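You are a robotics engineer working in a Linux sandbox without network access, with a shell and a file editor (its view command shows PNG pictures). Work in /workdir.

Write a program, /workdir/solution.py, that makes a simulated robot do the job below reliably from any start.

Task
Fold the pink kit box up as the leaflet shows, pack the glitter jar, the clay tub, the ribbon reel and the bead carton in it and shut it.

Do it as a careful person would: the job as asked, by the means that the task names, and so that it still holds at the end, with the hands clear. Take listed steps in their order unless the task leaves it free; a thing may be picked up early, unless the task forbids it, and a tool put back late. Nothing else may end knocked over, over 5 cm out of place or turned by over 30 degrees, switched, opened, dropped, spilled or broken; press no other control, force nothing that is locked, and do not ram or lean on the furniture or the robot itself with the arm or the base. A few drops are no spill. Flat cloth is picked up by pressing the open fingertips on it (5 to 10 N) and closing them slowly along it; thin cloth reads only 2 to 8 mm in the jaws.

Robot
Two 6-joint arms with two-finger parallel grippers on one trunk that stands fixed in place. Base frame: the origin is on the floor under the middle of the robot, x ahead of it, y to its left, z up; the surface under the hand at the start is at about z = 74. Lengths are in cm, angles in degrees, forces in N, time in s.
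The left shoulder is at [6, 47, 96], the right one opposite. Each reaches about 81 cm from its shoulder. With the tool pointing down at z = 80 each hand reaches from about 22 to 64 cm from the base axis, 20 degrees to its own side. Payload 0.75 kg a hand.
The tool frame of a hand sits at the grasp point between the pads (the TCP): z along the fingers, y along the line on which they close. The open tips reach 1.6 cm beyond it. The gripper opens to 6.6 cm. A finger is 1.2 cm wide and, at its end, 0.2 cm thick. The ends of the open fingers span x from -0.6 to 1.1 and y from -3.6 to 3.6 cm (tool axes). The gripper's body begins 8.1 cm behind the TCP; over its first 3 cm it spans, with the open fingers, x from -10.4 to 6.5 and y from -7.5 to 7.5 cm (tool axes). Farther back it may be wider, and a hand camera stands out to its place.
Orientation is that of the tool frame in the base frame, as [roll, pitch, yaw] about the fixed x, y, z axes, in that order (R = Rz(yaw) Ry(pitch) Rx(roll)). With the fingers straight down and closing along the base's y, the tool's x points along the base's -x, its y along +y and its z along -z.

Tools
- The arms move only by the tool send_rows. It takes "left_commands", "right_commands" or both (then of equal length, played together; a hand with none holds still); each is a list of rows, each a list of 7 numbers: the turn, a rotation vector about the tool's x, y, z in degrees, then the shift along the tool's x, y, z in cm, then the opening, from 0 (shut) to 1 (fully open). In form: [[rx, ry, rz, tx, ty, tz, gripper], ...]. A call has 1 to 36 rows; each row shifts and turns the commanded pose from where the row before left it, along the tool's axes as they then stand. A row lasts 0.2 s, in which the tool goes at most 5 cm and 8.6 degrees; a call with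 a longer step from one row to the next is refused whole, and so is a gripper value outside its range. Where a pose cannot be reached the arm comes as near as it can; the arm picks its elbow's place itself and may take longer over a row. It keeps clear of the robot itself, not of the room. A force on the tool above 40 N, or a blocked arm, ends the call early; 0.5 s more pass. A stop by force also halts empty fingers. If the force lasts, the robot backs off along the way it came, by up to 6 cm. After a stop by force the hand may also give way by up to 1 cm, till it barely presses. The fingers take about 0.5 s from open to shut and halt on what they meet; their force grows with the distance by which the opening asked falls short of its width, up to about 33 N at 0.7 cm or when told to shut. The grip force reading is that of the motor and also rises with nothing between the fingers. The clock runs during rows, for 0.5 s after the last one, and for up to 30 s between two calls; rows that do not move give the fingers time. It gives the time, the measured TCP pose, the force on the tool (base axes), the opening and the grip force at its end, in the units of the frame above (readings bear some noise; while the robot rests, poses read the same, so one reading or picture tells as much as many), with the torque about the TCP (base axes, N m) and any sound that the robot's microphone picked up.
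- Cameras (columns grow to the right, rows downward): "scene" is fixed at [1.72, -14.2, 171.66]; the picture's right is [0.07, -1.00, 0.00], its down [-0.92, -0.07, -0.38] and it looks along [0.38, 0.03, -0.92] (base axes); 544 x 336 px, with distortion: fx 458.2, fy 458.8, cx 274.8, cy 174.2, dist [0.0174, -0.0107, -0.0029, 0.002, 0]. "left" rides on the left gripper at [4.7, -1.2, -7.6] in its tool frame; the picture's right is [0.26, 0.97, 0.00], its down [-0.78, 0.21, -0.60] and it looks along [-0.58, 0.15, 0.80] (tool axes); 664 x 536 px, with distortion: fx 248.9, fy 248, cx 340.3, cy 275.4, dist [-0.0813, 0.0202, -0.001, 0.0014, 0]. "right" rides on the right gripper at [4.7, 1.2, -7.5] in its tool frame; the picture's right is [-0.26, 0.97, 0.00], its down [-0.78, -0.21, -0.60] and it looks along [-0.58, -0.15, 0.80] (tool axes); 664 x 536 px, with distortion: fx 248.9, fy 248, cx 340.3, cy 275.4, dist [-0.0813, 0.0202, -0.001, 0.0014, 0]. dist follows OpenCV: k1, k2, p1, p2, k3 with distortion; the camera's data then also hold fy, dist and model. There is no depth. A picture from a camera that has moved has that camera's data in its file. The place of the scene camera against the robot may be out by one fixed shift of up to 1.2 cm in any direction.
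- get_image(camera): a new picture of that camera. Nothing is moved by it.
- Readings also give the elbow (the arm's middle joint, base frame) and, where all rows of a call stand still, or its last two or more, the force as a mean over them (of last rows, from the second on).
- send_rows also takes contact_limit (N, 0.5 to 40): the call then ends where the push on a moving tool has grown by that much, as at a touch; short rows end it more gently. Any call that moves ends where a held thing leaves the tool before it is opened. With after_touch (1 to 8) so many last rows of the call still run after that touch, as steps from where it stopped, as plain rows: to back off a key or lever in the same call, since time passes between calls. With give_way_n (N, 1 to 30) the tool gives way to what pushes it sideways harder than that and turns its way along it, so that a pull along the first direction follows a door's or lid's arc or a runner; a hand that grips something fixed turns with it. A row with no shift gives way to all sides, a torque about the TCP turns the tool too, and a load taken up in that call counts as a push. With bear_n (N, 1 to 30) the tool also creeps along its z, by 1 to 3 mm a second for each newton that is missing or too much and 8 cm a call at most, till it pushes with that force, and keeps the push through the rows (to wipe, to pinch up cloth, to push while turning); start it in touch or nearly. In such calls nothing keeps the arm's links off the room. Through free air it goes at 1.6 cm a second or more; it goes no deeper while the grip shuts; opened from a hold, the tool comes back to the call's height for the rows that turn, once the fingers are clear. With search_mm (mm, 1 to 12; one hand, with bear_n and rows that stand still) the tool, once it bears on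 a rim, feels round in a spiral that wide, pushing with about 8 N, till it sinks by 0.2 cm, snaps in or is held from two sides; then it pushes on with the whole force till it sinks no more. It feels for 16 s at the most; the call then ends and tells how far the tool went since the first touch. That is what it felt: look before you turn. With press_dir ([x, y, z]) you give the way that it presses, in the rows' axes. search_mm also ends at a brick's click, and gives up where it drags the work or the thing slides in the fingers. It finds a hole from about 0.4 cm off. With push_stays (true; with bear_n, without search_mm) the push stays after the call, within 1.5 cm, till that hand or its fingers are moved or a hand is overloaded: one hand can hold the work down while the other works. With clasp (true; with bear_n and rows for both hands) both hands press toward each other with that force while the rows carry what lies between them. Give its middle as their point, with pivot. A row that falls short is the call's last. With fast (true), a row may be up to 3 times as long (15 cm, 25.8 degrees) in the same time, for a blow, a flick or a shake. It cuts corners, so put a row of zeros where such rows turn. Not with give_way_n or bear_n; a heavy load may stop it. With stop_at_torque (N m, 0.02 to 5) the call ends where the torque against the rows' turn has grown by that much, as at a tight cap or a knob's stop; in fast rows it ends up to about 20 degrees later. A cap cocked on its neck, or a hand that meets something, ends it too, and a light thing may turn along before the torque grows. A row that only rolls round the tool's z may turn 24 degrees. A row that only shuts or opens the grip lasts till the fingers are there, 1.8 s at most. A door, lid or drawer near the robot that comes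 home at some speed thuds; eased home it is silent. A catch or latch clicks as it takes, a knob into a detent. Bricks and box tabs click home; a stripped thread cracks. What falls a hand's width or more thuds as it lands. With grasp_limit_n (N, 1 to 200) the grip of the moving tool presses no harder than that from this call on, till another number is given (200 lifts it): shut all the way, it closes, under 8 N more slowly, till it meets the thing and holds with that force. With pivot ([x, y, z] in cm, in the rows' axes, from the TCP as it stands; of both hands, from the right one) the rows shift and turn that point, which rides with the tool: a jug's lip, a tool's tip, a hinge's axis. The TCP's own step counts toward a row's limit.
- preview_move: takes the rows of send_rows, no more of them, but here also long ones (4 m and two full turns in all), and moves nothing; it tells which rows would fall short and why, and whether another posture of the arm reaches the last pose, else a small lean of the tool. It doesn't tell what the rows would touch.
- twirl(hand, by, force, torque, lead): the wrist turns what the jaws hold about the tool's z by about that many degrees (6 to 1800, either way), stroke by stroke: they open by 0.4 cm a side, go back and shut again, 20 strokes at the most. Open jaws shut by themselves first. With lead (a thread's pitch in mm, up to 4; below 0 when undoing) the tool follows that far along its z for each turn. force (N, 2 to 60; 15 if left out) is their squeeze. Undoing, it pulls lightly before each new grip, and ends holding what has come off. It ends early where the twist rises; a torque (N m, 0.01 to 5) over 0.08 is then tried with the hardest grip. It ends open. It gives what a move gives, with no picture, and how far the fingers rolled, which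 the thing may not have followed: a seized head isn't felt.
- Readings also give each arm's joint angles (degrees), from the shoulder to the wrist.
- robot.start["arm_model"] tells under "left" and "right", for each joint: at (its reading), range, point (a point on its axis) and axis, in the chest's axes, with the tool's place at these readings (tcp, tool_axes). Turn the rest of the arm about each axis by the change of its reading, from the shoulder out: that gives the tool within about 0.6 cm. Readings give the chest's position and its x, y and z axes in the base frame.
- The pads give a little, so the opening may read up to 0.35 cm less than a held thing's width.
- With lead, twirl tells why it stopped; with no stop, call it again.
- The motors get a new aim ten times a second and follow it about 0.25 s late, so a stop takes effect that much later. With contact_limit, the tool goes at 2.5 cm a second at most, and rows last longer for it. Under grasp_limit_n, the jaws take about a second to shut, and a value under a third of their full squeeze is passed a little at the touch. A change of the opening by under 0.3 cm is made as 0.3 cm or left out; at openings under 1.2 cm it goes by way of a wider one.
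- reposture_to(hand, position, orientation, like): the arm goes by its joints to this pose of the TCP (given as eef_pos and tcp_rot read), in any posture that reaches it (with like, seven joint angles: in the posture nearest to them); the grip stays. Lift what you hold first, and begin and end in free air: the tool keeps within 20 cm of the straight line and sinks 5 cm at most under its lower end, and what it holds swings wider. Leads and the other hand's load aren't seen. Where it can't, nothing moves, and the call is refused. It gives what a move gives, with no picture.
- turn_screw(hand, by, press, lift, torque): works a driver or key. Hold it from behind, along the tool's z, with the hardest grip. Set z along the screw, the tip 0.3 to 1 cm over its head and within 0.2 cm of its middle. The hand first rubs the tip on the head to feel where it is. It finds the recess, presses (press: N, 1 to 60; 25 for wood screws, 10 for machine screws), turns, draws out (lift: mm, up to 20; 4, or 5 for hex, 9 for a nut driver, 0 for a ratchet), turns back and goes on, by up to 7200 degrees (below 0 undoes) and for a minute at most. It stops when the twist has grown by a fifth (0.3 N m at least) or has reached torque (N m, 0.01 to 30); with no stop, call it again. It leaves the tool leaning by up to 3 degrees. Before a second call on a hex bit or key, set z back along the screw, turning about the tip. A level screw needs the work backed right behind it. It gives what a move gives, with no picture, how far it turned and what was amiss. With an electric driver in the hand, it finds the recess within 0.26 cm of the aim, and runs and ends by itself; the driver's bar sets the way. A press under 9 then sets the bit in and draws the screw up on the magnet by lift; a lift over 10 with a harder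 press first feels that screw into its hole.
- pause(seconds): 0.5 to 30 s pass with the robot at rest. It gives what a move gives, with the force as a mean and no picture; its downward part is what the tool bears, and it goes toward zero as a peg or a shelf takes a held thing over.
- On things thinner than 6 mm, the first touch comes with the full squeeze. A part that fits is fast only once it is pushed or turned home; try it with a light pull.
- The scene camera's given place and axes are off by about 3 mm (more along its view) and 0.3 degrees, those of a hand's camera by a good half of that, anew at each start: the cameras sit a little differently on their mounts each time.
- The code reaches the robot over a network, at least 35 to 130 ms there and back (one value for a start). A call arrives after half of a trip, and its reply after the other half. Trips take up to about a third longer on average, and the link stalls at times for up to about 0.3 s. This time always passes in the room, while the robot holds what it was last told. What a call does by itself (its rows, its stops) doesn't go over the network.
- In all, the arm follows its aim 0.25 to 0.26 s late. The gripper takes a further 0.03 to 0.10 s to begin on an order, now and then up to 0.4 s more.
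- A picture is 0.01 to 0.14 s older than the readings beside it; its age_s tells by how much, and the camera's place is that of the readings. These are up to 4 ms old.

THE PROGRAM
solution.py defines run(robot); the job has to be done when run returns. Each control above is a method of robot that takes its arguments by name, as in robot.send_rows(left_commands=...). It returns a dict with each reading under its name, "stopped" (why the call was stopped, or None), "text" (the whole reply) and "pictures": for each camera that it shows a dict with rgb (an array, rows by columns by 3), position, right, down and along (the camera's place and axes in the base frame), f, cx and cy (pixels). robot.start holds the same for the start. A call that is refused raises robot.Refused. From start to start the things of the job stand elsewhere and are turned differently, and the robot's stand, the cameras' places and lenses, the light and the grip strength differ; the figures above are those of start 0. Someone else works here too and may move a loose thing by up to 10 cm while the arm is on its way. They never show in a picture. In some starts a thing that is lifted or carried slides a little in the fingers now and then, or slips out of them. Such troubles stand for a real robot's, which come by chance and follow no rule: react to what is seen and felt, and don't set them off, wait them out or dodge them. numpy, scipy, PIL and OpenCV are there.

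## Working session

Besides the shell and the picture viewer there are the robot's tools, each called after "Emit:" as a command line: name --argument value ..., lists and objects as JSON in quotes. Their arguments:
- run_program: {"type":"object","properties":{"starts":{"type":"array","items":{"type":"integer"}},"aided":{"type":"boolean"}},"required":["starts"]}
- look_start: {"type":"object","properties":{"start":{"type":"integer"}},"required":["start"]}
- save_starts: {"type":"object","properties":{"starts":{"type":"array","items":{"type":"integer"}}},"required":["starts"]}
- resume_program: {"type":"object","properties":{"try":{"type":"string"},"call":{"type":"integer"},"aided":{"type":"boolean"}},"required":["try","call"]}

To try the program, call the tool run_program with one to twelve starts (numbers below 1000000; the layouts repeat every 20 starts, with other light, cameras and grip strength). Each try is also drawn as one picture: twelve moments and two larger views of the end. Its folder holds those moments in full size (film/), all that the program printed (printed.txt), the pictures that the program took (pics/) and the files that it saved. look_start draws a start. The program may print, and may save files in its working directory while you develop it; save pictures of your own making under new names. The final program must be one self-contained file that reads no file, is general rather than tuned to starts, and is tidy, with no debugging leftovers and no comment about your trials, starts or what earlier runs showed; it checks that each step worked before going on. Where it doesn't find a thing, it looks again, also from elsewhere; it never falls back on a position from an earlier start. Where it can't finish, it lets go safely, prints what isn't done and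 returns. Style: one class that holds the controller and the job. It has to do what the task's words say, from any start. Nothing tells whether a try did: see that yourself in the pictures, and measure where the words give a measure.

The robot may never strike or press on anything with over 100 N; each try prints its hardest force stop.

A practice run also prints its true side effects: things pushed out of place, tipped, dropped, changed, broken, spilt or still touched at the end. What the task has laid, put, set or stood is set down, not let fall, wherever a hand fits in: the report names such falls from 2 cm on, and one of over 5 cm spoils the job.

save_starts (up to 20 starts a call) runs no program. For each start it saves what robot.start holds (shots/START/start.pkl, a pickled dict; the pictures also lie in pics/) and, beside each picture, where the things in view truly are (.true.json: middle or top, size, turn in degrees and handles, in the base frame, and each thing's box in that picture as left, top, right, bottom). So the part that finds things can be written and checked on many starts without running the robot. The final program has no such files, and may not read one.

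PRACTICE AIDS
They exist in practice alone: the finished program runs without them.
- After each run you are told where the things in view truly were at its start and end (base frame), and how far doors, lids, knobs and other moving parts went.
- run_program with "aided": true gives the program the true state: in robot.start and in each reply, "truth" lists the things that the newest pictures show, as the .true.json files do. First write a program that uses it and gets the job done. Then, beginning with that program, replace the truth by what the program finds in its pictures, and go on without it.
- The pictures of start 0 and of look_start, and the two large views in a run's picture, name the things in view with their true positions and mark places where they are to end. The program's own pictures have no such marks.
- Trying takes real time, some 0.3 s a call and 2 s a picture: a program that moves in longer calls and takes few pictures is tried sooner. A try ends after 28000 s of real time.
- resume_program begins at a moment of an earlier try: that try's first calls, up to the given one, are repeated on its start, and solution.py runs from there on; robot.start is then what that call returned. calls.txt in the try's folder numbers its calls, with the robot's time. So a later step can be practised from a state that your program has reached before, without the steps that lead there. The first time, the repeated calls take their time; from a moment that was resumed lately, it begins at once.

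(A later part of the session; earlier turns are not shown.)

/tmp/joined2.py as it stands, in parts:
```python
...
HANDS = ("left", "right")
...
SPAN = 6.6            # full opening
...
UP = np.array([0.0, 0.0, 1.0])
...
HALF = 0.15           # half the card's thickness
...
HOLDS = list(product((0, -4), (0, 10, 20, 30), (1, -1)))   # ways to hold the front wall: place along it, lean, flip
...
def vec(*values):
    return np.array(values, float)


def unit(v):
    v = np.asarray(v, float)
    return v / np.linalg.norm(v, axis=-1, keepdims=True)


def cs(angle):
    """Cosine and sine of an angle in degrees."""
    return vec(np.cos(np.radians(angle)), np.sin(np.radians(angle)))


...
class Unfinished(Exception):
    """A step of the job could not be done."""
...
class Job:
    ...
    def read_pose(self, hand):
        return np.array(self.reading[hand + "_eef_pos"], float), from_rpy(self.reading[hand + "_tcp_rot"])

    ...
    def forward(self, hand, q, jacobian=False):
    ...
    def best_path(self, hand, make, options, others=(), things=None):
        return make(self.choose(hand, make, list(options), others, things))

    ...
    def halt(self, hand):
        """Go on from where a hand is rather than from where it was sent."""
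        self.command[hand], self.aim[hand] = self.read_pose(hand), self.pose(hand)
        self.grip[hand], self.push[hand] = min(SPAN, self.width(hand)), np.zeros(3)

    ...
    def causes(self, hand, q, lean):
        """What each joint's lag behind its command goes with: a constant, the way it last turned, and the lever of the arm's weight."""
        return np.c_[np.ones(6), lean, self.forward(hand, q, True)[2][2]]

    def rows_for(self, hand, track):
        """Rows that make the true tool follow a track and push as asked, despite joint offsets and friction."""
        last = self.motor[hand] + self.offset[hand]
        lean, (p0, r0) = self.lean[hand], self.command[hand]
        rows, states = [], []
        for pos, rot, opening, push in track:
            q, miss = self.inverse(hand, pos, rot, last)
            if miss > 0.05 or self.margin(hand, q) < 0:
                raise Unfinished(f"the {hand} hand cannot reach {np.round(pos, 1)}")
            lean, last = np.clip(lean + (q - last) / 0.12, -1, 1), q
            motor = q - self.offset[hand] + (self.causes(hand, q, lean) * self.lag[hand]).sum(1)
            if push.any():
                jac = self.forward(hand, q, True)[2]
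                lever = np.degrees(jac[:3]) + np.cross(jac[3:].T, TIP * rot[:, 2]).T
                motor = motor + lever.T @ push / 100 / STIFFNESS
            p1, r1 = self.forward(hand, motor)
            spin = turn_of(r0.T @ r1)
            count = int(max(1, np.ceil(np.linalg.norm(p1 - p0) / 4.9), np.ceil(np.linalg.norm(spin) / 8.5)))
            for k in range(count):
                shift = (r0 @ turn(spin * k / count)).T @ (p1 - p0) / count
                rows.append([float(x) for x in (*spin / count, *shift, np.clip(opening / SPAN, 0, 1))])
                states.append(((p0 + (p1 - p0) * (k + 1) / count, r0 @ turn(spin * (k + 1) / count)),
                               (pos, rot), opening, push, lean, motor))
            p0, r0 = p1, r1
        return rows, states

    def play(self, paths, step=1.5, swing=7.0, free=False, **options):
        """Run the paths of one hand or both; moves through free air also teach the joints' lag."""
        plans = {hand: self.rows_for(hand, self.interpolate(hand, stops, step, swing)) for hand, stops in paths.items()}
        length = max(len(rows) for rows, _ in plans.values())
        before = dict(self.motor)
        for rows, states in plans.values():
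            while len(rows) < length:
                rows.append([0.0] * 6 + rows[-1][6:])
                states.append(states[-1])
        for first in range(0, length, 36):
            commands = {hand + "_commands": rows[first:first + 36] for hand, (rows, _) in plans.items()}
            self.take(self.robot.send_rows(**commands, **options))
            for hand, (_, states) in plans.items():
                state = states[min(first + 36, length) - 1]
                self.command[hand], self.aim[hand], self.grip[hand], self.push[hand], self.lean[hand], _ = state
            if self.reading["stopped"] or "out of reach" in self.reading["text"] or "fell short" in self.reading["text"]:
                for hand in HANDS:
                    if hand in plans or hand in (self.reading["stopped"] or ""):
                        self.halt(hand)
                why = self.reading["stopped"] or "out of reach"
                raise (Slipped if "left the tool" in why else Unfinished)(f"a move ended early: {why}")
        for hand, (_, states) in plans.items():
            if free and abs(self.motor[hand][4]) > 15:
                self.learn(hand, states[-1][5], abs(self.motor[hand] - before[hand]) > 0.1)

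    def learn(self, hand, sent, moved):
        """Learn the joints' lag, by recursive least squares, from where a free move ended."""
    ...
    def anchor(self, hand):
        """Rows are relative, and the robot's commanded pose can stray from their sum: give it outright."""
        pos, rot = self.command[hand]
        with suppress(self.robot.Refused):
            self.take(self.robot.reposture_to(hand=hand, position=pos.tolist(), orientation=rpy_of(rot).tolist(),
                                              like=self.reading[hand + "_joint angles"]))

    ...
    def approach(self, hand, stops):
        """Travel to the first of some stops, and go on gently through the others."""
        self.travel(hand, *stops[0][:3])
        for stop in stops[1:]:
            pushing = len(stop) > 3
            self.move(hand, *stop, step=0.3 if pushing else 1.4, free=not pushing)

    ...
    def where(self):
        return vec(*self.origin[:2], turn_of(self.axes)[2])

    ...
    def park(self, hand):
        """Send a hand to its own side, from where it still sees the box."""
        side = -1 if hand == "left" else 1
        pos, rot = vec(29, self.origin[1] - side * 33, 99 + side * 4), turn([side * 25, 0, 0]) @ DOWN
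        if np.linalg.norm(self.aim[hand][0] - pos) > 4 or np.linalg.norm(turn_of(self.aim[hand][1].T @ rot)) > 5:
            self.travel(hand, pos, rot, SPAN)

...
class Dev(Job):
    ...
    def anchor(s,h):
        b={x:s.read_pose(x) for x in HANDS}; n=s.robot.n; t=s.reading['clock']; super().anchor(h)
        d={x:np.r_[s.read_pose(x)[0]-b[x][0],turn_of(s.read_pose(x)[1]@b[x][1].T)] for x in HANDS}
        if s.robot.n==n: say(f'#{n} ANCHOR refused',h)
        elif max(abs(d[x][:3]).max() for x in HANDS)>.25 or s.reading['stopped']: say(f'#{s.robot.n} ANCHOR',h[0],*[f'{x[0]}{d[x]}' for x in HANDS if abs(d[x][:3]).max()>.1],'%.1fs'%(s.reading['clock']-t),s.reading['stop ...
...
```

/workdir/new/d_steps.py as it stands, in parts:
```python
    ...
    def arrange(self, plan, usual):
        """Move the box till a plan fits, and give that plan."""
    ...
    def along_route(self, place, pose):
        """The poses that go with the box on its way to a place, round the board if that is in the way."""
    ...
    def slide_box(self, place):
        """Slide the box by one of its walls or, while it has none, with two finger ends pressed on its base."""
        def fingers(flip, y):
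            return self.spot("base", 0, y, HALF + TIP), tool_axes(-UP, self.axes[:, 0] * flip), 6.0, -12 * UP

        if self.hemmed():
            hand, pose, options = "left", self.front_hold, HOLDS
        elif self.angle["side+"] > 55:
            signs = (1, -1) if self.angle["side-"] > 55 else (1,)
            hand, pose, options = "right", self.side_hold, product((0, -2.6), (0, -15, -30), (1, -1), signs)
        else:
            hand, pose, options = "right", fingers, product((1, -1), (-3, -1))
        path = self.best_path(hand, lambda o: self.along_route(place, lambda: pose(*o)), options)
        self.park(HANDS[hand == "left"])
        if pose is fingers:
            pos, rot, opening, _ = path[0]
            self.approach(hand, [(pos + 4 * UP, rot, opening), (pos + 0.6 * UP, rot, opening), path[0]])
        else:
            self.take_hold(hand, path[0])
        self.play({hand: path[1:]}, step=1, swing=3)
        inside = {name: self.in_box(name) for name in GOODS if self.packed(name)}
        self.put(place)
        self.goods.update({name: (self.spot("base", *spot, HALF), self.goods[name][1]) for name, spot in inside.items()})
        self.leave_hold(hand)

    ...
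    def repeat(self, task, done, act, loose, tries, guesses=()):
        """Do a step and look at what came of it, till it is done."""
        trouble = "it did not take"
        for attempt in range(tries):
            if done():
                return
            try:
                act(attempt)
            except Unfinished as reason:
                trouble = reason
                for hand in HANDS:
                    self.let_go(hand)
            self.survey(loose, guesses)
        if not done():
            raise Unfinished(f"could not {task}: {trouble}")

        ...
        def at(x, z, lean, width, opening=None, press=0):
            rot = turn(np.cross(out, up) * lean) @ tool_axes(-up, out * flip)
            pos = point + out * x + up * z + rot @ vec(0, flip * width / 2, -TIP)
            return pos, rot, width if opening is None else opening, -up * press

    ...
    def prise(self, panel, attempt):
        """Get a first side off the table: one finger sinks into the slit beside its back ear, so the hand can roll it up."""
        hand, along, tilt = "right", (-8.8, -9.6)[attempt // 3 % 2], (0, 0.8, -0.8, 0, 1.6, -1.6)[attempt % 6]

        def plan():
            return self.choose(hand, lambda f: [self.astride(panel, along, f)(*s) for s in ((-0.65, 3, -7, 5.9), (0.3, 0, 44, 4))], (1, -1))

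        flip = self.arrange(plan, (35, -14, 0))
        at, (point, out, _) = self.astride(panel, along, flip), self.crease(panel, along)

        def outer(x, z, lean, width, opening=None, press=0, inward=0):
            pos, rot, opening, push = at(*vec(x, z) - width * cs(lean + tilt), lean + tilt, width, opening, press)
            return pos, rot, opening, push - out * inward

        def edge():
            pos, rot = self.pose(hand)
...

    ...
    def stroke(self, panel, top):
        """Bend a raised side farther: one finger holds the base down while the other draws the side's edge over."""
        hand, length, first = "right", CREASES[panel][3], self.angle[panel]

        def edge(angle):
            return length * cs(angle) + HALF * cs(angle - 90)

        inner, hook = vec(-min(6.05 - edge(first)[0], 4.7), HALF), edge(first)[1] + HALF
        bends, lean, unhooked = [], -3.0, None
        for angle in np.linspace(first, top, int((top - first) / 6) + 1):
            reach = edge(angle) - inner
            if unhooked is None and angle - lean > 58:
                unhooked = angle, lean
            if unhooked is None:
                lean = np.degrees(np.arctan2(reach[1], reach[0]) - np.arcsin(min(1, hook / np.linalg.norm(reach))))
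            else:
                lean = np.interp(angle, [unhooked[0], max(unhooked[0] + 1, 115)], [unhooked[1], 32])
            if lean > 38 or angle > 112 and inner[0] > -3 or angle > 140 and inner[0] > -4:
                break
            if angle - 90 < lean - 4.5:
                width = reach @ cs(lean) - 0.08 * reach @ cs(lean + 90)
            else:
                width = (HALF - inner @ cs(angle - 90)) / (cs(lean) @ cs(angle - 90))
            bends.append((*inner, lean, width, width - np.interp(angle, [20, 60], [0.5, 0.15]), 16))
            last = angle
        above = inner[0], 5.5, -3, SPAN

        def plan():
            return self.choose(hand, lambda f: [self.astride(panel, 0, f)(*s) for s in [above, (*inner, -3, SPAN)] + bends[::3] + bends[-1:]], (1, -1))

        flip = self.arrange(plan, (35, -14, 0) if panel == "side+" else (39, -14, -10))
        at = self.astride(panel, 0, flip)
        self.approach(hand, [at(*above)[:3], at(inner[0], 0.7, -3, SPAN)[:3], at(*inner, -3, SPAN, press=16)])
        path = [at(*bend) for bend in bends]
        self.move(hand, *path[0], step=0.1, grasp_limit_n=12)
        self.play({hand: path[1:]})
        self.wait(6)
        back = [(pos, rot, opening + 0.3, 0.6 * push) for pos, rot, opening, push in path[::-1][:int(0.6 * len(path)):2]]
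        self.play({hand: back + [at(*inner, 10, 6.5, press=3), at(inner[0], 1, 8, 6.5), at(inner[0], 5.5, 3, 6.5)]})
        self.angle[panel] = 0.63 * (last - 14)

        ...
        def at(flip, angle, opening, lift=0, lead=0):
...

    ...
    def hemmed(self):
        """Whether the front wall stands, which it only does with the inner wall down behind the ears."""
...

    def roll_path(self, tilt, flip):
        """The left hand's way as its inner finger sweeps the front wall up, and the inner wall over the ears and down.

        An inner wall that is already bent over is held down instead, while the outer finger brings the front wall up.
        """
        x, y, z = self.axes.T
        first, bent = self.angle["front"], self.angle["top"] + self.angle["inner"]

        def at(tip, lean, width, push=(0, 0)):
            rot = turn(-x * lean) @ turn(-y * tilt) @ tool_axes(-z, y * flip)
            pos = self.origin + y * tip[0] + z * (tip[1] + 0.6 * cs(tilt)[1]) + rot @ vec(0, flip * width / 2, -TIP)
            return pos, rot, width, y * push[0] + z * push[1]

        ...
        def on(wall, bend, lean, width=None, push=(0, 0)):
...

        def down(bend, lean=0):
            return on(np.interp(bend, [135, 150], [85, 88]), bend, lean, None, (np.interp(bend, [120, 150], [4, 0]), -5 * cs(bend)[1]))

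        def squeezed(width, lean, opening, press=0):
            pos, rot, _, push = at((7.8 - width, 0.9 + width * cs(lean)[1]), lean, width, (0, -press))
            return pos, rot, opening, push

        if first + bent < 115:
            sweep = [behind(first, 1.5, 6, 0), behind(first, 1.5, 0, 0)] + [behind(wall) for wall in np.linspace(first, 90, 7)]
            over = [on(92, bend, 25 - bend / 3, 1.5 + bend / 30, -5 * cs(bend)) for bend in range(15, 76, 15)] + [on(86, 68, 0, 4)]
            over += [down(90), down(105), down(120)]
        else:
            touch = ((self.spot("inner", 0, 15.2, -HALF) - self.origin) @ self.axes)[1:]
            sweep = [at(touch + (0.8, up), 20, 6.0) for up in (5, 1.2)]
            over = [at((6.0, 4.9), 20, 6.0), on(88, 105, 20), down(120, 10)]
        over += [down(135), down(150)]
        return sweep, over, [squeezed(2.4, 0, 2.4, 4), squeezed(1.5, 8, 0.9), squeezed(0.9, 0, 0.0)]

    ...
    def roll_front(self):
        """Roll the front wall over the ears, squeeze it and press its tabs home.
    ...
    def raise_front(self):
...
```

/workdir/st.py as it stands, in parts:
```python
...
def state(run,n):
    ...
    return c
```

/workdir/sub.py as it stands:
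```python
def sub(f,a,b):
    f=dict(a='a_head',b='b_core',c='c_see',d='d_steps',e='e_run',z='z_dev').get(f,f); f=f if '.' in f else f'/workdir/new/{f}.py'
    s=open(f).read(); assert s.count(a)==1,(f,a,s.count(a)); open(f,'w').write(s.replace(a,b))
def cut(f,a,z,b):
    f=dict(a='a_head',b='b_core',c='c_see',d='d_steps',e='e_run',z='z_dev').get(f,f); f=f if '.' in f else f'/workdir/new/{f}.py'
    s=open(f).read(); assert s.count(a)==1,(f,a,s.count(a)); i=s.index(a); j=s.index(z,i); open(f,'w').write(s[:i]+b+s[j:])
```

```bash
cd /workdir/runs; grep -E '^#(19[3-8]) ' 062_start37/log.txt | sed -E 's/ +/ /g; s/\[ /[/g' | cut -c1-150; for d in 062_start3[5689] 062_start23; do echo == $d; grep -E ' (stroke|approach) r' $d/log.txt | awk -F'[][]' '{split($2,a," "); if (a[1]<33 && a[3]<77.5) print}' | sed -E 's/ +/ /g; s/\[ /[/g' | cut -c1-130 | head -5; done
```

```text
#194 travel r [28.2 -11. 80.9] e [-0.06 -0. -0.14] [-0.2 0.2 0.1] F [0 0 2] w 6.6 0.1 | W-=1
#195 approach r [28.2 -11. 76.2] e [-0.05 -0.03 -0.07] [-0.1 -0. -0. ] F [0 2 3] w 6.6 0.1 | 
#196 approach r [28.2 -11.1 76. ] e [-0.09 -0.06 0.29] [0.2 0.6 0.2] F [-1 -4 28] w 6.58 0.0 | 
#197 stroke r [27.7 -10.9 76. ] e [-0.95 0.24 0.22] [-0. 0.6 1.3] F [-9 -9 27] w 5.43 2.7 | box=(37.9,-13.5,-17.0)
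#198 stroke r [29.3 -11.3 77.2] e [-1.23 0.41 0.23] [-2.3 -1.8 3.2] F [-15 -6 32] w 4.89 8.3 | S-=53
== 062_start35
#218 approach r [29.2 -9.3 76.3] e [0. 0.05 -0.02] [0.1 0. 0. ] F [1 2 1] w 6.6 0.0 | 
#219 approach r [29. -9.5 75.8] e [-0.14 -0.2 0.03] [-0.1 0.2 -0. ] F [1 -2 25] w 6.53 0.0 | 
#220 stroke r [29.3 -9.5 75.7] e [-0.23 -0.11 -0.02] [-0.3 0.2 -0.4] F [-6 -8 22] w 5.47 0.0 | box=(38.7,-12.6,-18.0)
#221 stroke r [30.9 -10. 77. ] e [-0.53 0.07 0.01] [-2.5 -2.5 2.2] F [-11 -3 28] w 4.79 3.7 | S-=64
#230 approach r [29.8 -9.4 76.4] e [-0.03 -0.04 0.08] [-0.1 -0. 0.1] F [0 1 2] w 6.46 0.1 | 
== 062_start36
#221 approach r [28.9 -11.9 76.2] e [-0.02 -0.03 -0.06] [-0. -0. 0.2] F [1 1 2] w 6.58 0.1 | 
#222 approach r [28.8 -12.1 75.7] e [-0.09 -0.22 -0.04] [-0.5 0.2 -0.1] F [-2 -6 23] w 6.58 0.1 | box=(39.4,-14.2,-13.0)
#223 stroke r [29.2 -12.2 75.7] e [-0.04 -0.18 -0.04] [-0.4 0.4 -0.2] F [-6 -7 22] w 5.65 7.8 | box=(39.4,-14.1,-13.0)
#224 stroke r [30.8 -12.5 77.1] e [-0.41 -0.03 0.08] [-2. -2. 2.3] F [-11 -6 30] w 5.19 9.3 | S-=62
#233 approach r [29.6 -11.9 76.3] e [-0. 0.03 -0.02] [-0.2 0.1 0.3] F [0 0 2] w 6.49 0.1 | 
== 062_start38
#173 approach r [28.8 -11.9 76.4] e [-0.07 -0.05 0.17] [0. -0.1 0.2] F [0 1 2] w 6.59 0.0 | 
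#174 approach r [28.8 -12. 75.8] e [-0.12 -0.17 0.03] [-0. 0.5 -0.3] F [-5 -8 24] w 6.59 0.1 | 
#175 stroke r [29.1 -12.1 75.7] e [-0.12 -0.13 -0.01] [-0.2 0.2 -0.2] F [-4 -7 24] w 5.44 3.8 | box=(38.8,-13.9,-12.0)
#176 stroke r [30.8 -12.4 77. ] e [-0.36 -0.02 0. ] [-2.3 -2.4 2.2] F [-11 -4 28] w 4.68 0.2 | S-=69
#185 approach r [29.6 -11.9 76.4] e [-0.06 -0.02 0.15] [-0.1 -0.2 -0.2] F [0 0 1] w 6.52 0.1 | 
== 062_start39
#179 stroke r [32.8 -13.9 76.4] e [0.34 -0.44 0.11] [1.1 1.2 -2.4] F [6 1 20] w 2.69 7.0 | F+=-11 S+=142 B+=-11 box=(27.9,-13.0,-8
#228 approach r [30.2 -12.4 76.2] e [0.01 -0.11 -0.08] [-0. -0.2 0.1] F [1 0 1] w 6.59 0.0 | 
#229 approach r [30. -12.5 75.7] e [-0.12 -0.23 -0.02] [-0.3 0.6 -0. ] F [-3 -8 22] w 6.59 0.0 | 
#230 stroke r [30. -12.4 75.7] e [-0.5 -0.03 -0.06] [-0.5 0.5 0.3] F [-7 -6 20] w 5.38 0.1 | box=(39.7,-14.3,-12.0)
#231 stroke r [31.6 -12.7 76.9] e [-0.82 0.12 -0.08] [-2.5 -2.2 2.8] F [-13 -6 28] w 4.82 3.3 | S-=62
== 062_start23
#62 approach r [31. -14.2 76.5] e [-0.06 0.04 0.03] [0. 0.2 0.1] F [0 1 2] w 6.0 0.1 | 
#63 approach r [30.9 -14.4 75.9] e [-0.16 -0.14 -0.03] [-0.3 0.1 -0. ] F [-2 -2 20] w 5.98 0.0 | 
#255 approach r [30.3 -11.9 76.3] e [-0.04 -0.1 0.01] [0.2 -0.1 0.1] F [0 0 2] w 6.59 0.1 | 
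#256 approach r [30.2 -12.1 75.7] e [-0.16 -0.3 0.01] [-0.3 0.4 0.2] F [-4 -9 23] w 6.58 0.0 | 
#257 stroke r [30.4 -12.1 75.7] e [-0.25 -0.2 -0. ] [-0.6 0.6 -0.3] F [-7 -6 26] w 5.65 9.2 | box=(40.6,-13.9,-12.0)
```

```bash
cd /workdir; ./seg 062_start35 425 484; ./seg 062_start35 508 545; ./lg "062_start35 062_start38 062_start39 062_start23" 
```

```text
#428 clamp r [42.8 -18.1 77.9] e [0.01 0.12 0. ] [0.1 0. -0. ] F [-1 -1 4] w 0.2 28.5 | S+=87 box=(33.8,-16.7,-5.0)
#429 clamp r [42.8 -18.1 77.9] e [0. 0.12 0. ] [0.1 0. -0. ] F [3 3 4] w 0.2 28.3 | box=(33.9,-16.7,-5.0)
#430 slide_box r [40.8 -8. 77.9] e [0.02 -0.03 0.09] [0.1 -0. 0.2] F [-4 -6 0] w 0.2 28.7 | box=(31.8,-7.6,0.0)
#431 leave_hold r [40.8 -8. 78. ] e [0.04 0. 0.1 ] [0.1 -0. 0.2] F [-5 -6 1] w 2.99 0.2 | FW=46 S+=86 box=(31.8,-7.5,0.0)
#438 LOOK 503 0.69 [31.9 -7.9 0.6] err [0.1 -0.4 0.6] FW=58/46? t=803 cpu 2
#445 approach l [31.7 7.9 81.3] e [-0.02 0.03 -0.01] [0.1 -0.1 0.1] F [1 -1 3] w 1.53 0.1 | FW=42
#446 start_roll l [31.7 1.2 83.1] e [-0.07 -0.31 0.19] [-0.8 0.3 0.3] F [-3 6 1] w 1.56 0.5 | F-=89 FW=84 WT=2 F+=89 S+=85
#447 roll_front l [31.3 -0.2 83.5] e [-0.53 -0.69 0.18] [-1.4 0.5 0.4] F [-2 6 0] w 1.87 1.1 | F-=90 FW=90 WT=3 IW=2 F+=90 BW=1 tilt=1
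#448 roll_front l [31.2 -0.9 83.2] e [-0.58 -0.63 0.16] [-1.4 0.4 -0.1] F [-3 8 3] w 2.55 0.8 | FW=91 WT=7 IW=5 BW=0 tilt=0
#449 roll_front l [31.3 -1.2 82.6] e [-0.51 -0.34 0.03] [-0.9 0.4 0. ] F [-3 9 5] w 2.89 1.2 | F-=91 WT=10 IW=6 F+=91
#450 roll_front l [31.5 -1.3 81.7] e [-0.37 0.01 -0.3 ] [-0.3 0.7 -0.1] F [-4 8 3] w 3.54 1.4 | F-=90 WT=5 IW=3 F+=90
#451 roll_front l [31.5 -1.4 81. ] e [-0.35 0.15 -0.44] [-0. 0.7 -0.1] F [-4 8 2] w 3.88 0.8 | FW=90 WT=2 IW=2
#452 roll_front l [31.6 -0.8 81.2] e [-0.2 0.22 -0.54] [0.7 0.4 0.1] F [3 -8 -3] w 3.88 0.2 | F-=88 FW=82 F+=89 tilt=1
#453 roll_front l [32.8 0.1 79.8] e [1. 1.45 -0.85] [2.4 -0.4 0.5] F [-4 7 1] w 4.18 0.2 | F-=87 FW=76 F+=88 tilt=0
#454 roll_front l [32.8 0.1 79. ] e [1.02 1.48 -0.87] [2.6 -0.3 0.4] F [-2 7 2] w 4.18 0.3 | FW=75
#455 roll_front l [32.8 -0.2 78.3] e [1.02 1.21 -0.65] [1.9 -0.1 0.4] F [0 1 2] w 3.88 0.1 | F-=88 FW=77 WT=3
#456 roll_front l [32.4 -0.4 77.4] e [0.62 0.94 -0.62] [1.4 0.2 0.7] F [1 1 2] w 3.5 0.6 | FW=79
#457 roll_front l [32.4 -0.7 76.9] e [0.53 0.65 -0.36] [0.9 0.1 0.5] F [-2 9 3] w 2.86 1.4 | F-=89 FW=83 WT=2 IW=1 F+=89
#458 roll_front l [32.4 -0.7 76.3] e [0.57 0.59 -0.31] [0.6 0.3 0.3] F [-2 7 6] w 2.41 1.7 | F-=90 FW=89 F+=90
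#459 roll_front l [32.4 0.2 76.4] e [0.59 0.87 -0.37] [1.1 0.1 0.5] F [2 0 0] w 1.05 3.3 | F-=88 FW=82 WT=-2 IW=-2 F+=88 box=(31.9,-7.5,0.0)
#460 roll_front l [32.5 0.2 76.4] e [0.68 0.79 -0.24] [0.7 0.2 -0. ] F [-3 11 2] w 0.2 28.8 | F-=90 FW=90 IW=-1 F+=90 box=(31.9,-7.6,0.0)
#461 press_tabs l [32.4 -0.1 76.5] e [0.55 0.48 -0.16] [0.6 -0. 0.4] F [-3 11 2] w 1.36 2.0 | F-=89 FW=84 WT=2 IW=1 F+=89
#462 press_tabs l [32.3 -0.1 77. ] e [0.53 0.45 -0.46] [0.6 -0. 0.3] F [4 -3 -4] w 1.36 0.9 | F-=88 FW=82 F+=88 BW=2 tilt=2
#463 clamp l [32.4 0.2 76.9] e [0.57 0.74 -0.51] [1.1 0.3 0.3] F [3 0 0] w 0.2 12.4 | F-=90 FW=89 WT=1 F+=90
#464 clamp l [32.4 0.2 77. ] e [0.57 0.74 -0.49] [1. 0.4 0.4] F [3 3 0] w 0.24 12.6 | box=(32.0,-7.6,0.0)
TROUBLE Unfinished('the left hand missed its hold')
#465 let_go l [32.3 -0.1 77. ] e [-0.1 -0.29 0.03] [-0.6 -0.1 -0.1] F [3 -4 -2] w 1.73 0.7 | F-=88 FW=82 WT=2 IW=2 F+=88 BW=0 tilt=0
#466 let_go l [32.5 0.3 82.4] e [0.04 0.18 -0.59] [0.4 0.2 -0.1] F [0 0 -4] w 1.73 0.3 | FW=78 BW=4 tilt=4
#467 let_go l [32.4 0.3 85.5] e [0.03 0.24 -0.46] [0.3 0.1 -0.1] F [0 -1 -4] w 1.73 0.2 | 
#468 let_go r [32. -14.8 75.9] e [0.21 -0.04 0.01] [-0.1 -0.2 -0.2] F [1 -1 8] w 1.5 0.0 | FW=79 WT=3 S-=84 BW=3 box=(31.8,-7.6,0.0) tilt=3
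#469 let_go r [31.7 -16.4 81.6] e [0.16 0.08 0.02] [0.3 -0.2 -0.2] F [3 3 -2] w 1.5 0.1 | F-=87 FW=51 WT=1 IW=1 F+=87 BW=0 box=(31.8,-10.5,0.0) tilt=0
#470 let_go r [31.7 -16.4 84.6] e [0.19 0.01 0.02] [0.1 -0.4 -0.2] F [-1 0 -3] w 1.5 0.0 | 
#476 LOOK 548 0.82 [31.9 -10. -0.1] err [0.1 0.5 -0.1] FW=56/51? WT=-4/1 IW=-3/1 t=858 cpu 15
#480 approach r [31.6 -16.7 75.9] e [-0.19 -0.17 -0.15] [-0.3 0.2 0.9] F [-4 -5 14] w 0.0 22.4 | FW=50 box=(31.8,-10.4,0.0)
#484 start_roll l [31.9 -0.2 83. ] e [0.04 -0.12 0.18] [-0.7 0.1 0.3] F [-2 5 2] w 1.53 0.1 | F-=89 FW=84 WT=3 IW=2 F+=89
#508 unpin r [31.4 -18.4 84.7] e [0.02 0.1 0.06] [0.1 -0.2 -0.1] F [3 3 -3] w 0.0 22.6 | box=(31.8,-10.1,1.0)
#514 LOOK 557 0.85 [31.9 -9.8 0.8] err [0.1 0.3 -0.2] FW=90/90 WT=35/80 IW=57/99 t=930 cpu 16
#518 LOOK 553 0.84 [31.8 -9.8 0.8] err [0. 0.3 -0.2] B+=87/87 B-=87/87 WT=88/80 IW=92/99 t=947 cpu 2
#524 clamp l [31.7 -2.5 77.4] e [0. -0.03 -0. ] [-0. 0. -0.1] F [0 0 6] w 0.85 20.9 | IW=100
#525 clamp l [31.7 -2.5 77.4] e [0. -0.01 -0. ] [-0. 0. -0.1] F [-1 1 10] w 0.85 21.9 | box=(31.8,-10.0,1.0)
#528 act l [31.8 -1.4 77.4] e [0.03 -0.01 -0.06] [0.3 -0.1 -0.1] F [4 -6 -3] w 0.85 21.6 | box=(31.8,-9.6,1.0) tilt=17
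#529 act r [32.2 -37.1 84.6] e [-0.02 -0.04 -0.19] [0.3 0.5 -0. ] F [1 -1 2] w 4.96 0.0 | 
#532 act l [31.8 -1.6 77.6] e [0.11 0.03 0.11] [-0.2 -0. 0. ] F [-3 6 1] w 0.85 21.7 | LID=2 box=(31.9,-9.7,1.0) tilt=14
#532 act r [32.2 -36.9 85.1] e [0. 0.03 -0.1 ] [0.4 0.1 -0.1] F [2 -2 -4] w 0.2 29.1 | 
#533 act l [31.9 -1.7 77.5] e [0.17 0.04 0.01] [0.2 -0.1 0. ] F [-1 2 1] w 0.85 21.9 | LID=6 box=(31.9,-9.8,1.0) tilt=12
#533 act r [32.2 -36.6 85.7] e [-0.01 0.01 -0.06] [-0. 0. -0.3] F [3 -2 -4] w 0.2 28.7 | 
#534 act l [32. -1.9 77.5] e [0.23 0.09 0.04] [-0.1 0.1 0. ] F [-2 6 2] w 0.85 21.8 | LID=8 box=(32.0,-9.8,1.0) tilt=10
#534 act r [32.3 -36.1 86.3] e [0.06 -0.02 -0.01] [0.3 0.1 -0.3] F [4 -2 -3] w 0.2 28.6 | 
#535 act l [32. -2. 77.5] e [0.25 0.14 0.02] [-0.2 -0.1 0.1] F [-3 7 2] w 0.85 21.9 | LID=11 FL=1 tilt=8
#535 act r [32.3 -35.5 86.8] e [0.09 -0.05 -0.02] [-0. -0. -0.3] F [4 -2 -3] w 0.2 29.3 | 
#536 act l [32.1 -2.2 77.5] e [0.33 0.16 0.02] [-0. 0.1 0. ] F [-3 8 1] w 0.85 22.6 | LID=13 box=(32.1,-9.9,1.0) tilt=5
#536 act r [32.3 -34.8 87.2] e [0.12 -0.11 -0.03] [0.2 0.1 -0.4] F [3 -2 -2] w 0.2 29.2 | 
#537 act l [32.1 -2.3 77.5] e [0.35 0.23 0.01] [0.1 -0.2 0.1] F [-4 9 2] w 0.85 21.6 | LID=14 box=(32.1,-9.8,1.0) tilt=2
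#537 act r [32.3 -33.9 87.6] e [0.1 -0.08 0.01] [-0.1 -0.2 -0.4] F [3 -2 -2] w 0.2 29.1 | 
#538 act l [32.1 -2.3 77.4] e [0.36 0.21 -0. ] [0.3 0. 0.1] F [-3 8 15] w 0.85 21.8 | box=(32.1,-9.9,1.0) tilt=1
#539 act r [32. -14.1 95.2] e [0.08 -0.09 0.14] [0.2 -0.1 -0. ] F [-3 -4 2] w 0.2 29.4 | LID=13 tilt=0
#540 pause LID=10
#541 act r [32.3 -28.2 92.6] e [0.19 0.06 0.2 ] [-0.1 -0.2 0.1] F [5 1 -1] w 0.2 29.4 | WT=81 LID=3 FL=2
#542 act r [32.2 -35.7 93.1] e [0.02 0.06 0.1 ] [0. -0.1 -0. ] F [0 0 -4] w 4.01 0.1 | LID=0
#543 leave_hold l [32.1 -2.3 77.4] e [0.02 0.03 -0.09] [0.1 0.1 0.1] F [1 -3 -2] w 0.85 21.3 | box=(32.2,-9.9,1.0)
#544 leave_hold l [32.1 -2.3 77.4] e [0.03 0.08 -0.06] [0.3 0.1 -0.3] F [1 -2 -2] w 3.06 0.2 | FW=89 WT=80 IW=99 box=(32.1,-9.9,1.0)
== 062_start35
#58; P[34 -12.5 -6 ] #70; P[34 -12.5 0 ] #82; P[35 -15.5 -6 ] #94; #111 S+=18/18; #123 S+=38/39; #135 S+=64/64; #147 S+=79/79; #159 S+=85/85; #163 B+=-7/-7 n=0; #167 F+=-7/-7 B+=-8/-7; P[38 -14 -12.] #179; #203 S-=20/22; P[39 -12.5 -18 ] #215; #227 S-=33/36; #239 S-=61/61 W-=-5/1?; #251 S-=80/81; #263 S-=84/85; #267 F-=-5/-5? B-=-4/-5; #291 B-=88/87; #314 B+=87/87; P[34 -17 -6.] #328; #351 F+=87/87 n=10; #355 F+=87/87; #381 F-=88/87; #406 FW=26/25?; #424 462,0.65 FW=55/47?; P[32 -8 0.] #438 503,0.69 FW=58/46?; 
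  !the left hand missed its hold') #476 FW=56/51? WT=-4/1 IW=-3/1; #514 FW=90/90 WT=35/80 IW=57/99; #518 B+=87/87 B-=87/87; #551 BW=43/44 LID=2/0; P[40 -6.5 -36 ] #567 ; #593 BW=40/41 FL=-5/-4 W+=89/89; P[35 -6.5 24 ] #609 ; #636 BW=38/39 FL=-5/0 W-=91/90; P[35 -6.5 0 ] #652 FL=-5/0; #678 BW=38/39 LID=2/-0 FL=59/60; #704 ; #731 ; #758 ; #785 441,0.69 ; PNone #824 294,0.68 BW=83/87 LID=101/95 FL=93/84; 
DONE
== 062_start38
#61; #78 S+=19/18; #90 S+=39/39; #102 S+=63/64; #114 S+=79/79; #126 S+=85/85; #130 F+=3/-6 B+=-6/-6 n=2; #134 F+=-6/-6 B+=-6/-6; P[39 -14 -12.] #146; #170 S-=20/22; #182 S-=38/38; #194 S-=62/60; #206 S-=76/77; P[38 -15.5 -12 ] #218; #230 S-=84/85 W-=2/1?; #234 F-=-7/-7? B-=-7/-7; #258 B-=88/88; #281 B+=87/87; P[34 -15.5 -6 ] #293; #317 F+=87/86 n=10; #321 F+=87/86; P[35 -12.5 -18 ] #333; #360 F-=89/89; P[39 -18.5 -18 ] #375; #400 FW=26/24; #418 FW=52/49?; P[32 -8 0.] #433; #460 click, click #471 FW=88/89 WT=27/80 IW=99/99; #475 B+=87/87 B-=87/87; #508 BW=42/44 LID=2/0; P[40 -6.5 -30 ] #524 ; #550 BW=39/41 FL=-2/-5 W+=89/89; P[35 -6.5 24 ] #567 ; #593 BW=38/40 FL=0/-2 W-=90/90; P[35 -6.5 0 ] #609 ; #635 BW=39/40 LID=2/-0 FL=58/60; #662 ; #689 ; #715 ; #742 ; #781 285,0.69 BW=84/87 LID=103/94 FL=93/86; 
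DONE
== 062_start39
#108; #125 S+=17/18; #137 S+=41/41; #149 S+=64/64; #161 S+=79/79; #173 S+=84/84; #185 S+=87/87; #189 F+=-9/-10 B+=-10/-10; P[40 -14 -12.] #201; #225 S-=21/21; #237 S-=34/34; #249 S-=60/59; P[39 -14 -12.] #261; #273 S-=71/71; #285 S-=82/82 W-=2/1?; #297 S-=84/85 W-=2/1?; #301 F-=-6/-5? B-=-5/-5; P[36 -15.5 -6 ] #313; #336 B-=88/88; #360 B+=88/87; #383 F+=88/87 n=10; #387 F+=88/87; #413 F-=88/87; PNone #437 FW=24/24?; #455 FW=52/48?; #485 click, click #496 FW=90/89 WT=30/80 IW=3/99; #500 B+=87/87 B-=88/88; #533 BW=43/44 LID=1/0; P[38 -5 -24.] #549 ; #575 BW=41/42 FL=-5/-3 W+=89/89; P[35 -6.5 24 ] #591 ; #617 BW=39/40 FL=5/-0 W-=90/90; #643 BW=39/38 LID=-1/-1 FL=59/59; #670 ; #698 ; #726 ; #753 ; P[34 -6.5 6 ] #770 ; #808 BW=82/87 LID=102/94 FL=58/86; 
DONE
== 062_start23
#59; P[35 -14 0.] #71; P[35 -14 0.] #83; P[35 -14 0.] #95; #112 S+=18/18; P[35 -14 0.] #124; P[35 -14 0.] #136; #148 S+=26/27; #160 S+=37/38; #172 S+=60/61; #184 S+=73/73; #196 S+=82/82; #208 S+=85/85; #212 B+=-6/-6 n=0; #216 F+=-6/-6 B+=-5/-6; P[40 -14 -12.] #228; #252 S-=21/22; #264 S-=38/40; #276 489,0.67 S-=62/63 W-=-2/1?; P[39 -14 -6.] #288; #300 S-=80/80; #312 S-=86/86; #316 F-=-10/-10? B-=-10/-10 n=7; #320 F-=-10/-10 B-=-10/-10; #343 B-=87/87; #366 B+=88/88; P[36 -15.5 -6 ] #378; #401 F+=87/86 n=10; #405 F+=88/86; #432 F-=87/86; P[40 -20 0.] #446; #473 FW=25/24?; #491 FW=47/46?; P[33 -9.5 -12 ] #506; #538 click, click #551 FW=88/89 WT=35/80 IW=65/99; #555 B+=88/88 B-=87/87; P[36 -8 0.] #571 ; #604 BW=42/43 LID=1/0; #630 BW=42/43 FL=0/0 W+=90/89; P[35 -6.5 24 ] #646 ; #672 BW=39/40 FL=-2/1 W-=91/90; #698 BW=38/38 LID=-0/-0 FL=60/61; #725 ; #752 ; #778 ; #805 ; P[34 -8 6.] #822 ; #860 285,0.69 BW=82/87 LID=95/93 FL=57/86; 
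DONE
```

```bash
cd /workdir; ./seg 062_start23 100 150; ./seg 062_start36 59 112 | head -50
```

```text
#100 prise r [43.5 -26.8 75.8] e [-0.18 -0.2 0.07] [-0.2 0.5 -0. ] F [-4 -2 11] w 4.7 1.4 | box=(38.6,-13.8,-26.0)
#101 prise r [43.7 -26.8 76. ] e [-0.08 -0.22 0.11] [-0.2 0.7 -0.4] F [-6 -5 10] w 4.66 0.1 | 
#102 prise r [43.8 -26.8 75.9] e [-0.23 -0.09 0.09] [-0.1 0.6 -0.3] F [-5 -5 9] w 4.0 0.2 | box=(38.4,-13.6,-26.0)
#103 prise r [43.6 -26.7 75.7] e [-0.06 -0.18 0.08] [0.4 0.5 -1. ] F [6 0 9] w 4.07 0.0 | 
#104 prise r [43.6 -26.7 75.7] e [-0.14 -0.13 0.08] [-0. 0.3 -0.5] F [-5 -2 14] w 3.86 19.4 | box=(38.3,-13.6,-26.0)
#105 prise r [42.1 -26.1 76.7] e [-0.2 -0.2 -0.06] [1. 0.9 -1.5] F [0 1 19] w 3.83 18.1 | S+=42 B+=-1 box=(38.6,-13.5,-28.0)
#106 pause 
#107 prise r [43.1 -26.3 76.3] e [0.06 -0.06 0.02] [-0.2 0. 0.1] F [-2 -1 -2] w 3.85 18.6 | S+=18 box=(38.5,-13.6,-26.0)
#108 prise r [43.4 -26.5 79.7] e [0.02 -0.04 -0.18] [-0.3 -0.1 0.2] F [0 0 -5] w 5.05 0.2 | box=(38.3,-13.3,-26.0)
#112 LOOK 539 0.87 [37.7 -13.4 -26.8] err [-0.6 -0.1 -0.8] S+=18/18 W+=0/0 t=182 cpu 2
PLACE stroke [35. -14. 0.] clear 1.1 r:-1 ease 4.0 0s
#117 slide_box r [35.9 -18.4 75.9] e [0.92 -1.4 0.01] [-0.5 -0. -3.8] F [-2 -8 16] w 5.96 0.1 | box=(38.1,-14.2,-24.0)
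#118 leave_hold r [36. -18.4 76. ] e [0.03 0.04 -0.05] [0.1 0.1 0.2] F [4 4 -1] w 5.95 0.1 | box=(38.2,-13.9,-24.0)
#119 leave_hold r [36. -18.5 75.9] e [0.07 -0.07 -0.08] [0. -0.1 -0.3] F [4 4 -3] w 5.95 0.0 | box=(38.2,-14.0,-24.0)
#124 LOOK 565 0.89 [37.6 -14. -23.9] err [-0.6 -0. 0.1] t=201 cpu 1
PLACE stroke [35. -14. 0.] clear 1.1 r:-1 ease 4.0 0s
#129 slide_box r [35.4 -17. 75.9] e [0.44 -0.04 0.02] [0.4 -0.4 -1.4] F [5 3 6] w 5.9 0.0 | box=(37.7,-14.1,-23.0)
#130 leave_hold r [35.5 -16.8 76.3] e [0.07 0.22 0.23] [0.1 -0.1 0.1] F [-3 -3 1] w 5.95 0.1 | box=(37.6,-14.1,-23.0)
#136 LOOK 547 0.88 [37. -14.2 -23.1] err [-0.6 -0.1 -0.1] t=219 cpu 0
#141 stroke r [46.5 -18.5 75.8] e [0.34 -0.44 0.07] [-0. -0.2 -0.5] F [5 3 12] w 5.35 0.6 | box=(37.9,-14.2,-23.0)
#142 stroke r [44.5 -18. 77.1] e [0.2 -0.73 0.01] [2.6 1.9 -3.7] F [5 -1 22] w 4.8 1.6 | S+=61 box=(37.4,-14.0,-24.0)
#143 pause 
#144 stroke r [46.2 -18.3 81.2] e [-0.14 -0.18 -0.25] [-0.3 0.3 0.3] F [0 1 -4] w 6.5 0.1 | S+=27 box=(37.2,-13.9,-24.0)
#148 LOOK 523 0.87 [36.7 -13.9 -24.4] err [-0.5 -0. -0.4] S+=26/27 W+=0/0 t=242 cpu 2
#59 LOOK 585 0.91 [35.7 -17.8 -17.3] err [-0.6 0. -0.3] t=104 cpu 0
CAL {'left': array([-0.23, -0.11, 0.44, 0.5 , 0.5 , -0.92]), 'right': array([1.37, -0.01, -0.09, -2.65, 1.18, 0.3 ])} leaflet [52.31 -17.8 74. ] board [33.59 17.8 ] [34.1, 17.
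PLACE prise [35. -14. 0.] clear 0.9 r:-1 leaf 2.0 0s
#64 slide_box r [35.8 -18.3 75.9] e [0.79 -1.34 0.02] [-0.7 0.1 -3.7] F [-4 -10 18] w 5.98 0.1 | box=(37.2,-14.9,-13.0)
#65 leave_hold r [35.7 -18.3 76. ] e [-0.06 0.04 -0.07] [0.2 -0. 0.5] F [4 5 -1] w 6.01 0.3 | box=(37.1,-14.7,-13.0)
#66 leave_hold r [35.7 -18.6 76. ] e [-0.07 -0.26 -0.04] [-0.2 0.5 0.2] F [-2 -3 -2] w 6.01 0.1 | box=(37.1,-14.8,-13.0)
#68 ANCHOR r r[0.18 0.17 0.27 -0.01 -0.1 0.1 ] 0.8s None
#71 LOOK 623 0.88 [36.5 -14.7 -13. ] err [-0.6 0.1 -0. ] t=121 cpu 0
PLACE prise [35. -14. 0.] clear 0.9 r:-1 leaf 2.0 0s
#76 slide_box r [35.8 -18. 75.9] e [0.75 -0.98 0.04] [-0.5 0.2 -3. ] F [2 -4 16] w 5.98 0.2 | box=(37.2,-14.4,-13.0)
#77 leave_hold r [35.8 -18. 76. ] e [-0. -0.05 -0.06] [0.1 0.4 -0. ] F [3 3 0] w 5.98 0.1 | box=(37.2,-14.3,-12.0)
#83 LOOK 645 0.90 [36.6 -14.3 -12.4] err [-0.6 0. -0.4] t=138 cpu 0
PLACE prise [35. -14. 0.] clear 0.9 r:-1 leaf 2.0 0s
#88 slide_box r [35.7 -17.8 75.9] e [0.75 -0.8 0.04] [-0.2 -0.1 -2.2] F [5 -1 8] w 6.03 0.6 | box=(37.1,-14.2,-12.0)
#89 leave_hold r [35.7 -17.8 76. ] e [0. 0.01 -0.08] [0.2 0.1 -0.2] F [2 2 -1] w 5.98 0.1 | box=(37.1,-14.1,-12.0)
#95 LOOK 639 0.89 [36.5 -14.1 -12.1] err [-0.6 0. -0.1] t=154 cpu 0
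#99 prise r [45.2 -25.2 75.8] e [-0.09 -0.21 0.07] [-0.2 0.1 -0.3] F [-2 -1 17] w 5.63 0.0 | 
#100 prise r [45.5 -25.2 75.8] e [-0.15 -0.17 0.09] [-0.1 0.1 -0.2] F [-5 -3 12] w 4.84 4.7 | box=(37.5,-14.2,-12.0)
#101 prise r [45.7 -25.2 76. ] e [0.05 -0.2 0.1 ] [0.3 -0.1 -0.2] F [-3 -3 9] w 4.66 0.0 | box=(37.4,-14.2,-12.0)
#102 prise r [45.8 -25.3 75.9] e [-0.19 -0.15 0.09] [-0.1 0.7 -0.3] F [-6 -4 12] w 4.0 0.1 | box=(37.2,-14.1,-12.0)
#103 prise r [45.5 -25.2 75.7] e [-0.02 -0.16 0.11] [0.2 0.6 -0.7] F [7 2 7] w 4.09 0.9 | 
#104 prise r [45.5 -25.2 75.7] e [-0.12 -0.15 0.1 ] [-0. 0.2 -0.6] F [-5 -3 15] w 3.85 21.6 | 
#105 prise r [43.9 -24.9 76.7] e [-0.17 -0.23 -0.06] [0.6 1.1 -1.1] F [-4 -3 21] w 3.83 21.5 | S+=41 B+=-2 box=(37.4,-13.9,-13.0)
#106 pause S+=42
#107 prise r [45. -25.1 76.3] e [0.07 -0.22 0.05] [-0.3 0.2 0.1] F [-3 -3 5] w 3.85 21.8 | S+=18 B+=-1 box=(37.3,-14.2,-12.0)
#108 prise r [45.3 -25.2 79.7] e [-0.02 -0.24 -0.18] [-0.2 0.1 0.1] F [-2 -1 -2] w 5.04 0.0 | box=(37.1,-14.0,-12.0)
#112 LOOK 625 0.89 [36.6 -14. -12.5] err [-0.5 -0. -0.5] S+=17/18 W+=-0/0 t=182 cpu 2
```

```bash
cd /workdir; cp -r new new_062; cat > /tmp/ed.py <<'EOF'
from sub import *
sub('b','''        """Go on from where a hand is rather than from where it was sent."""
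        self.command[hand], self.aim[hand] = self.read_pose(hand), self.pose(hand)
''','''        """Go on from where a hand is rather than from where it was sent."""
        self.command[hand], self.aim[hand] = self.forward(hand, self.motor[hand] + self.trail(hand, self.motor[hand], 0)), self.pose(hand)
''')
sub('b','''        return np.c_[np.ones(6), lean, self.forward(hand, q, True)[2][2]]
''','''        return np.c_[np.ones(6), np.ones(6) * lean, self.forward(hand, q, True)[2][2]]

    def trail(self, hand, q, lean):
        """How far each joint comes to rest short of its command."""
        return (self.causes(hand, q, lean) * self.lag[hand]).sum(1)
''')
sub('b','''q - self.offset[hand] + (self.causes(hand, q, lean) * self.lag[hand]).sum(1)''','''q - self.offset[hand] + self.trail(hand, q, lean)''')
sub('b','''                for hand in HANDS:
                    if hand in plans or hand in (self.reading["stopped"] or ""):
                        self.halt(hand)
                why = self.reading["stopped"] or "out of reach"
''','''                why = self.reading["stopped"] or "out of reach"
                for hand in HANDS:
                    if hand in plans or hand in why:
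                        self.halt(hand)
                for hand in HANDS:
                    self.anchor(hand)
''')
sub('b','''"""Rows are relative, and the robot's commanded pose can stray from their sum: give it outright."""''','''"""Rows are relative, and the robot's commanded pose can stray from their sum, most of all at a stop: give it outright."""''')
sub('d','''        if self.hemmed():
            hand, pose, options = "left", self.front_hold, HOLDS
        elif self.angle["side+"] > 55:
            signs = (1, -1) if self.angle["side-"] > 55 else (1,)
            hand, pose, options = "right", self.side_hold, product((0, -2.6), (0, -15, -30), (1, -1), signs)
        else:
            hand, pose, options = "right", fingers, product((1, -1), (-3, -1))
        path = self.best_path(hand, lambda o: self.along_route(place, lambda: pose(*o)), options)
        self.park(HANDS[hand == "left"])
''','''        signs = [sign for sign, side in ((1, "side+"), (-1, "side-")) if self.angle[side] > 55]
        for hand, pose, options in [("left", self.front_hold, HOLDS)] if self.hemmed() else [
                ("right", self.side_hold, product((0, -2.6), (0, -15, -30), (1, -1), signs)),
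                ("right", fingers, product((1, -1), (-3, -1)))]:
            with suppress(Unfinished):
                path = self.best_path(hand, lambda o: self.along_route(place, lambda: pose(*o)), options)
                break
        else:
            raise Unfinished("the box cannot be moved to where it is needed")
        self.park(HANDS[hand == "left"])
''')
sub('d','''            self.approach(hand, [(pos + 4 * UP, rot, opening), (pos + 0.6 * UP, rot, opening), path[0]])
''','''            self.approach(hand, [(pos + 4 * UP, rot, opening), (pos + 0.6 * UP, rot, opening), path[0]])
            path = [(*stop[:3], stop[3] + 6 * unit(path[-1][0] - pos)) for stop in path]
''')
sub('d','''"""Slide the box by one of its walls or, while it has none, with two finger ends pressed on its base."""''','''"""Slide the box by one of its walls or, failing that, with two finger ends pressed on its base, which hardly turns it."""''')
sub('d','''flip = self.arrange(plan, (35, -14, 0))''','''flip = self.arrange(plan, (35, -14, self.where()[2]))''')
sub('d','''(35, -14, 0) if panel == "side+" else''','''(35, -14, self.where()[2]) if panel == "side+" else''')
sub('d','''edge(first)[1] + HALF
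        bends, lean, unhooked = [], -3.0, None''','''edge(first)[1] - 0.05
        bends, lean, unhooked = [], -1.0, None''')
sub('d','''above = inner[0], 5.5, -3, SPAN''','''above = inner[0], 5.5, -1, SPAN''')
sub('d','''[above, (*inner, -3, SPAN)]''','''[above, (*inner, -1, SPAN)]''')
sub('d','''at(inner[0], 0.7, -3, SPAN)[:3], at(*inner, -3, SPAN, press=16)''','''at(inner[0], 0.7, -1, SPAN)[:3], at(*inner, -1, SPAN, press=16)''')
sub('d','''        An inner wall that is already bent over is held down instead, while the outer finger brings the front wall up.
''','''        If the inner wall is bent over already, the outer finger brings the front wall up, and only then is the inner wall pressed.
''')
sub('d','''        if first + bent < 115:
            sweep = [''','''        def upright(lean, push, out=0.0):
            return at(vec(7.8 + out, 3.0) - 4.6 * cs(-lean), lean, 4.6, (-push, 0))

        if first + bent < 115:
            first = min(first, 44)
            sweep = [''')
sub('d','''            over = [at((6.0, 4.9), 20, 6.0), on(88, 105, 20), down(120, 10)]
''','''            over = [at((6.0, 5.6), 25, 6.0), upright(35, 5), upright(35, 0, 0.4), upright(35, 5), upright(18, 4), down(120, 10)]
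''')
EOF
python3 /tmp/ed.py; cat > e.py <<'EOF'

Dev.fine=('roll_front',)
def exp(c):
    c.raise_front()
EOF
./mk e.py; cat > /tmp/t.py <<'EOF'
from st import *
for run,n in (('062_start36',431),('062_start36',486),('062_start36',518),('062_start35',438)):
    c=state(run,n); print(run,n,{k:round(v) for k,v in c.angle.items() if k in('front','top','inner')})
    c.clicks=1
    try: c.roll_front(); print('ok')
    except Unfinished as e: print('U',e)
c=state('062_start37',258); 
try: c.stroke('side-',148); print('ok')
except Unfinished as e: print('U',e)
EOF
cp /tmp/t.py t30.py; timeout 500 python3 t30.py
```

```text
062_start36 431 {'front': 51, 'top': 0, 'inner': 0}
ok
062_start36 486 {'front': 56, 'top': 33, 'inner': 78}
ok
062_start36 518 {'front': 45, 'top': 58, 'inner': 50}
PLACE start_roll [ 33.   -9.5 -12. ] clear 1.8 l:(0,1) ease 2.9 r:(20,2,-30,270) goods 1.0 6s
ok
062_start35 438 {'front': 58, 'top': 0, 'inner': 0}
ok
PLACE stroke [ 37. -11. -12.] clear 0.3 r:1 stand 1.5 0s
ok
```

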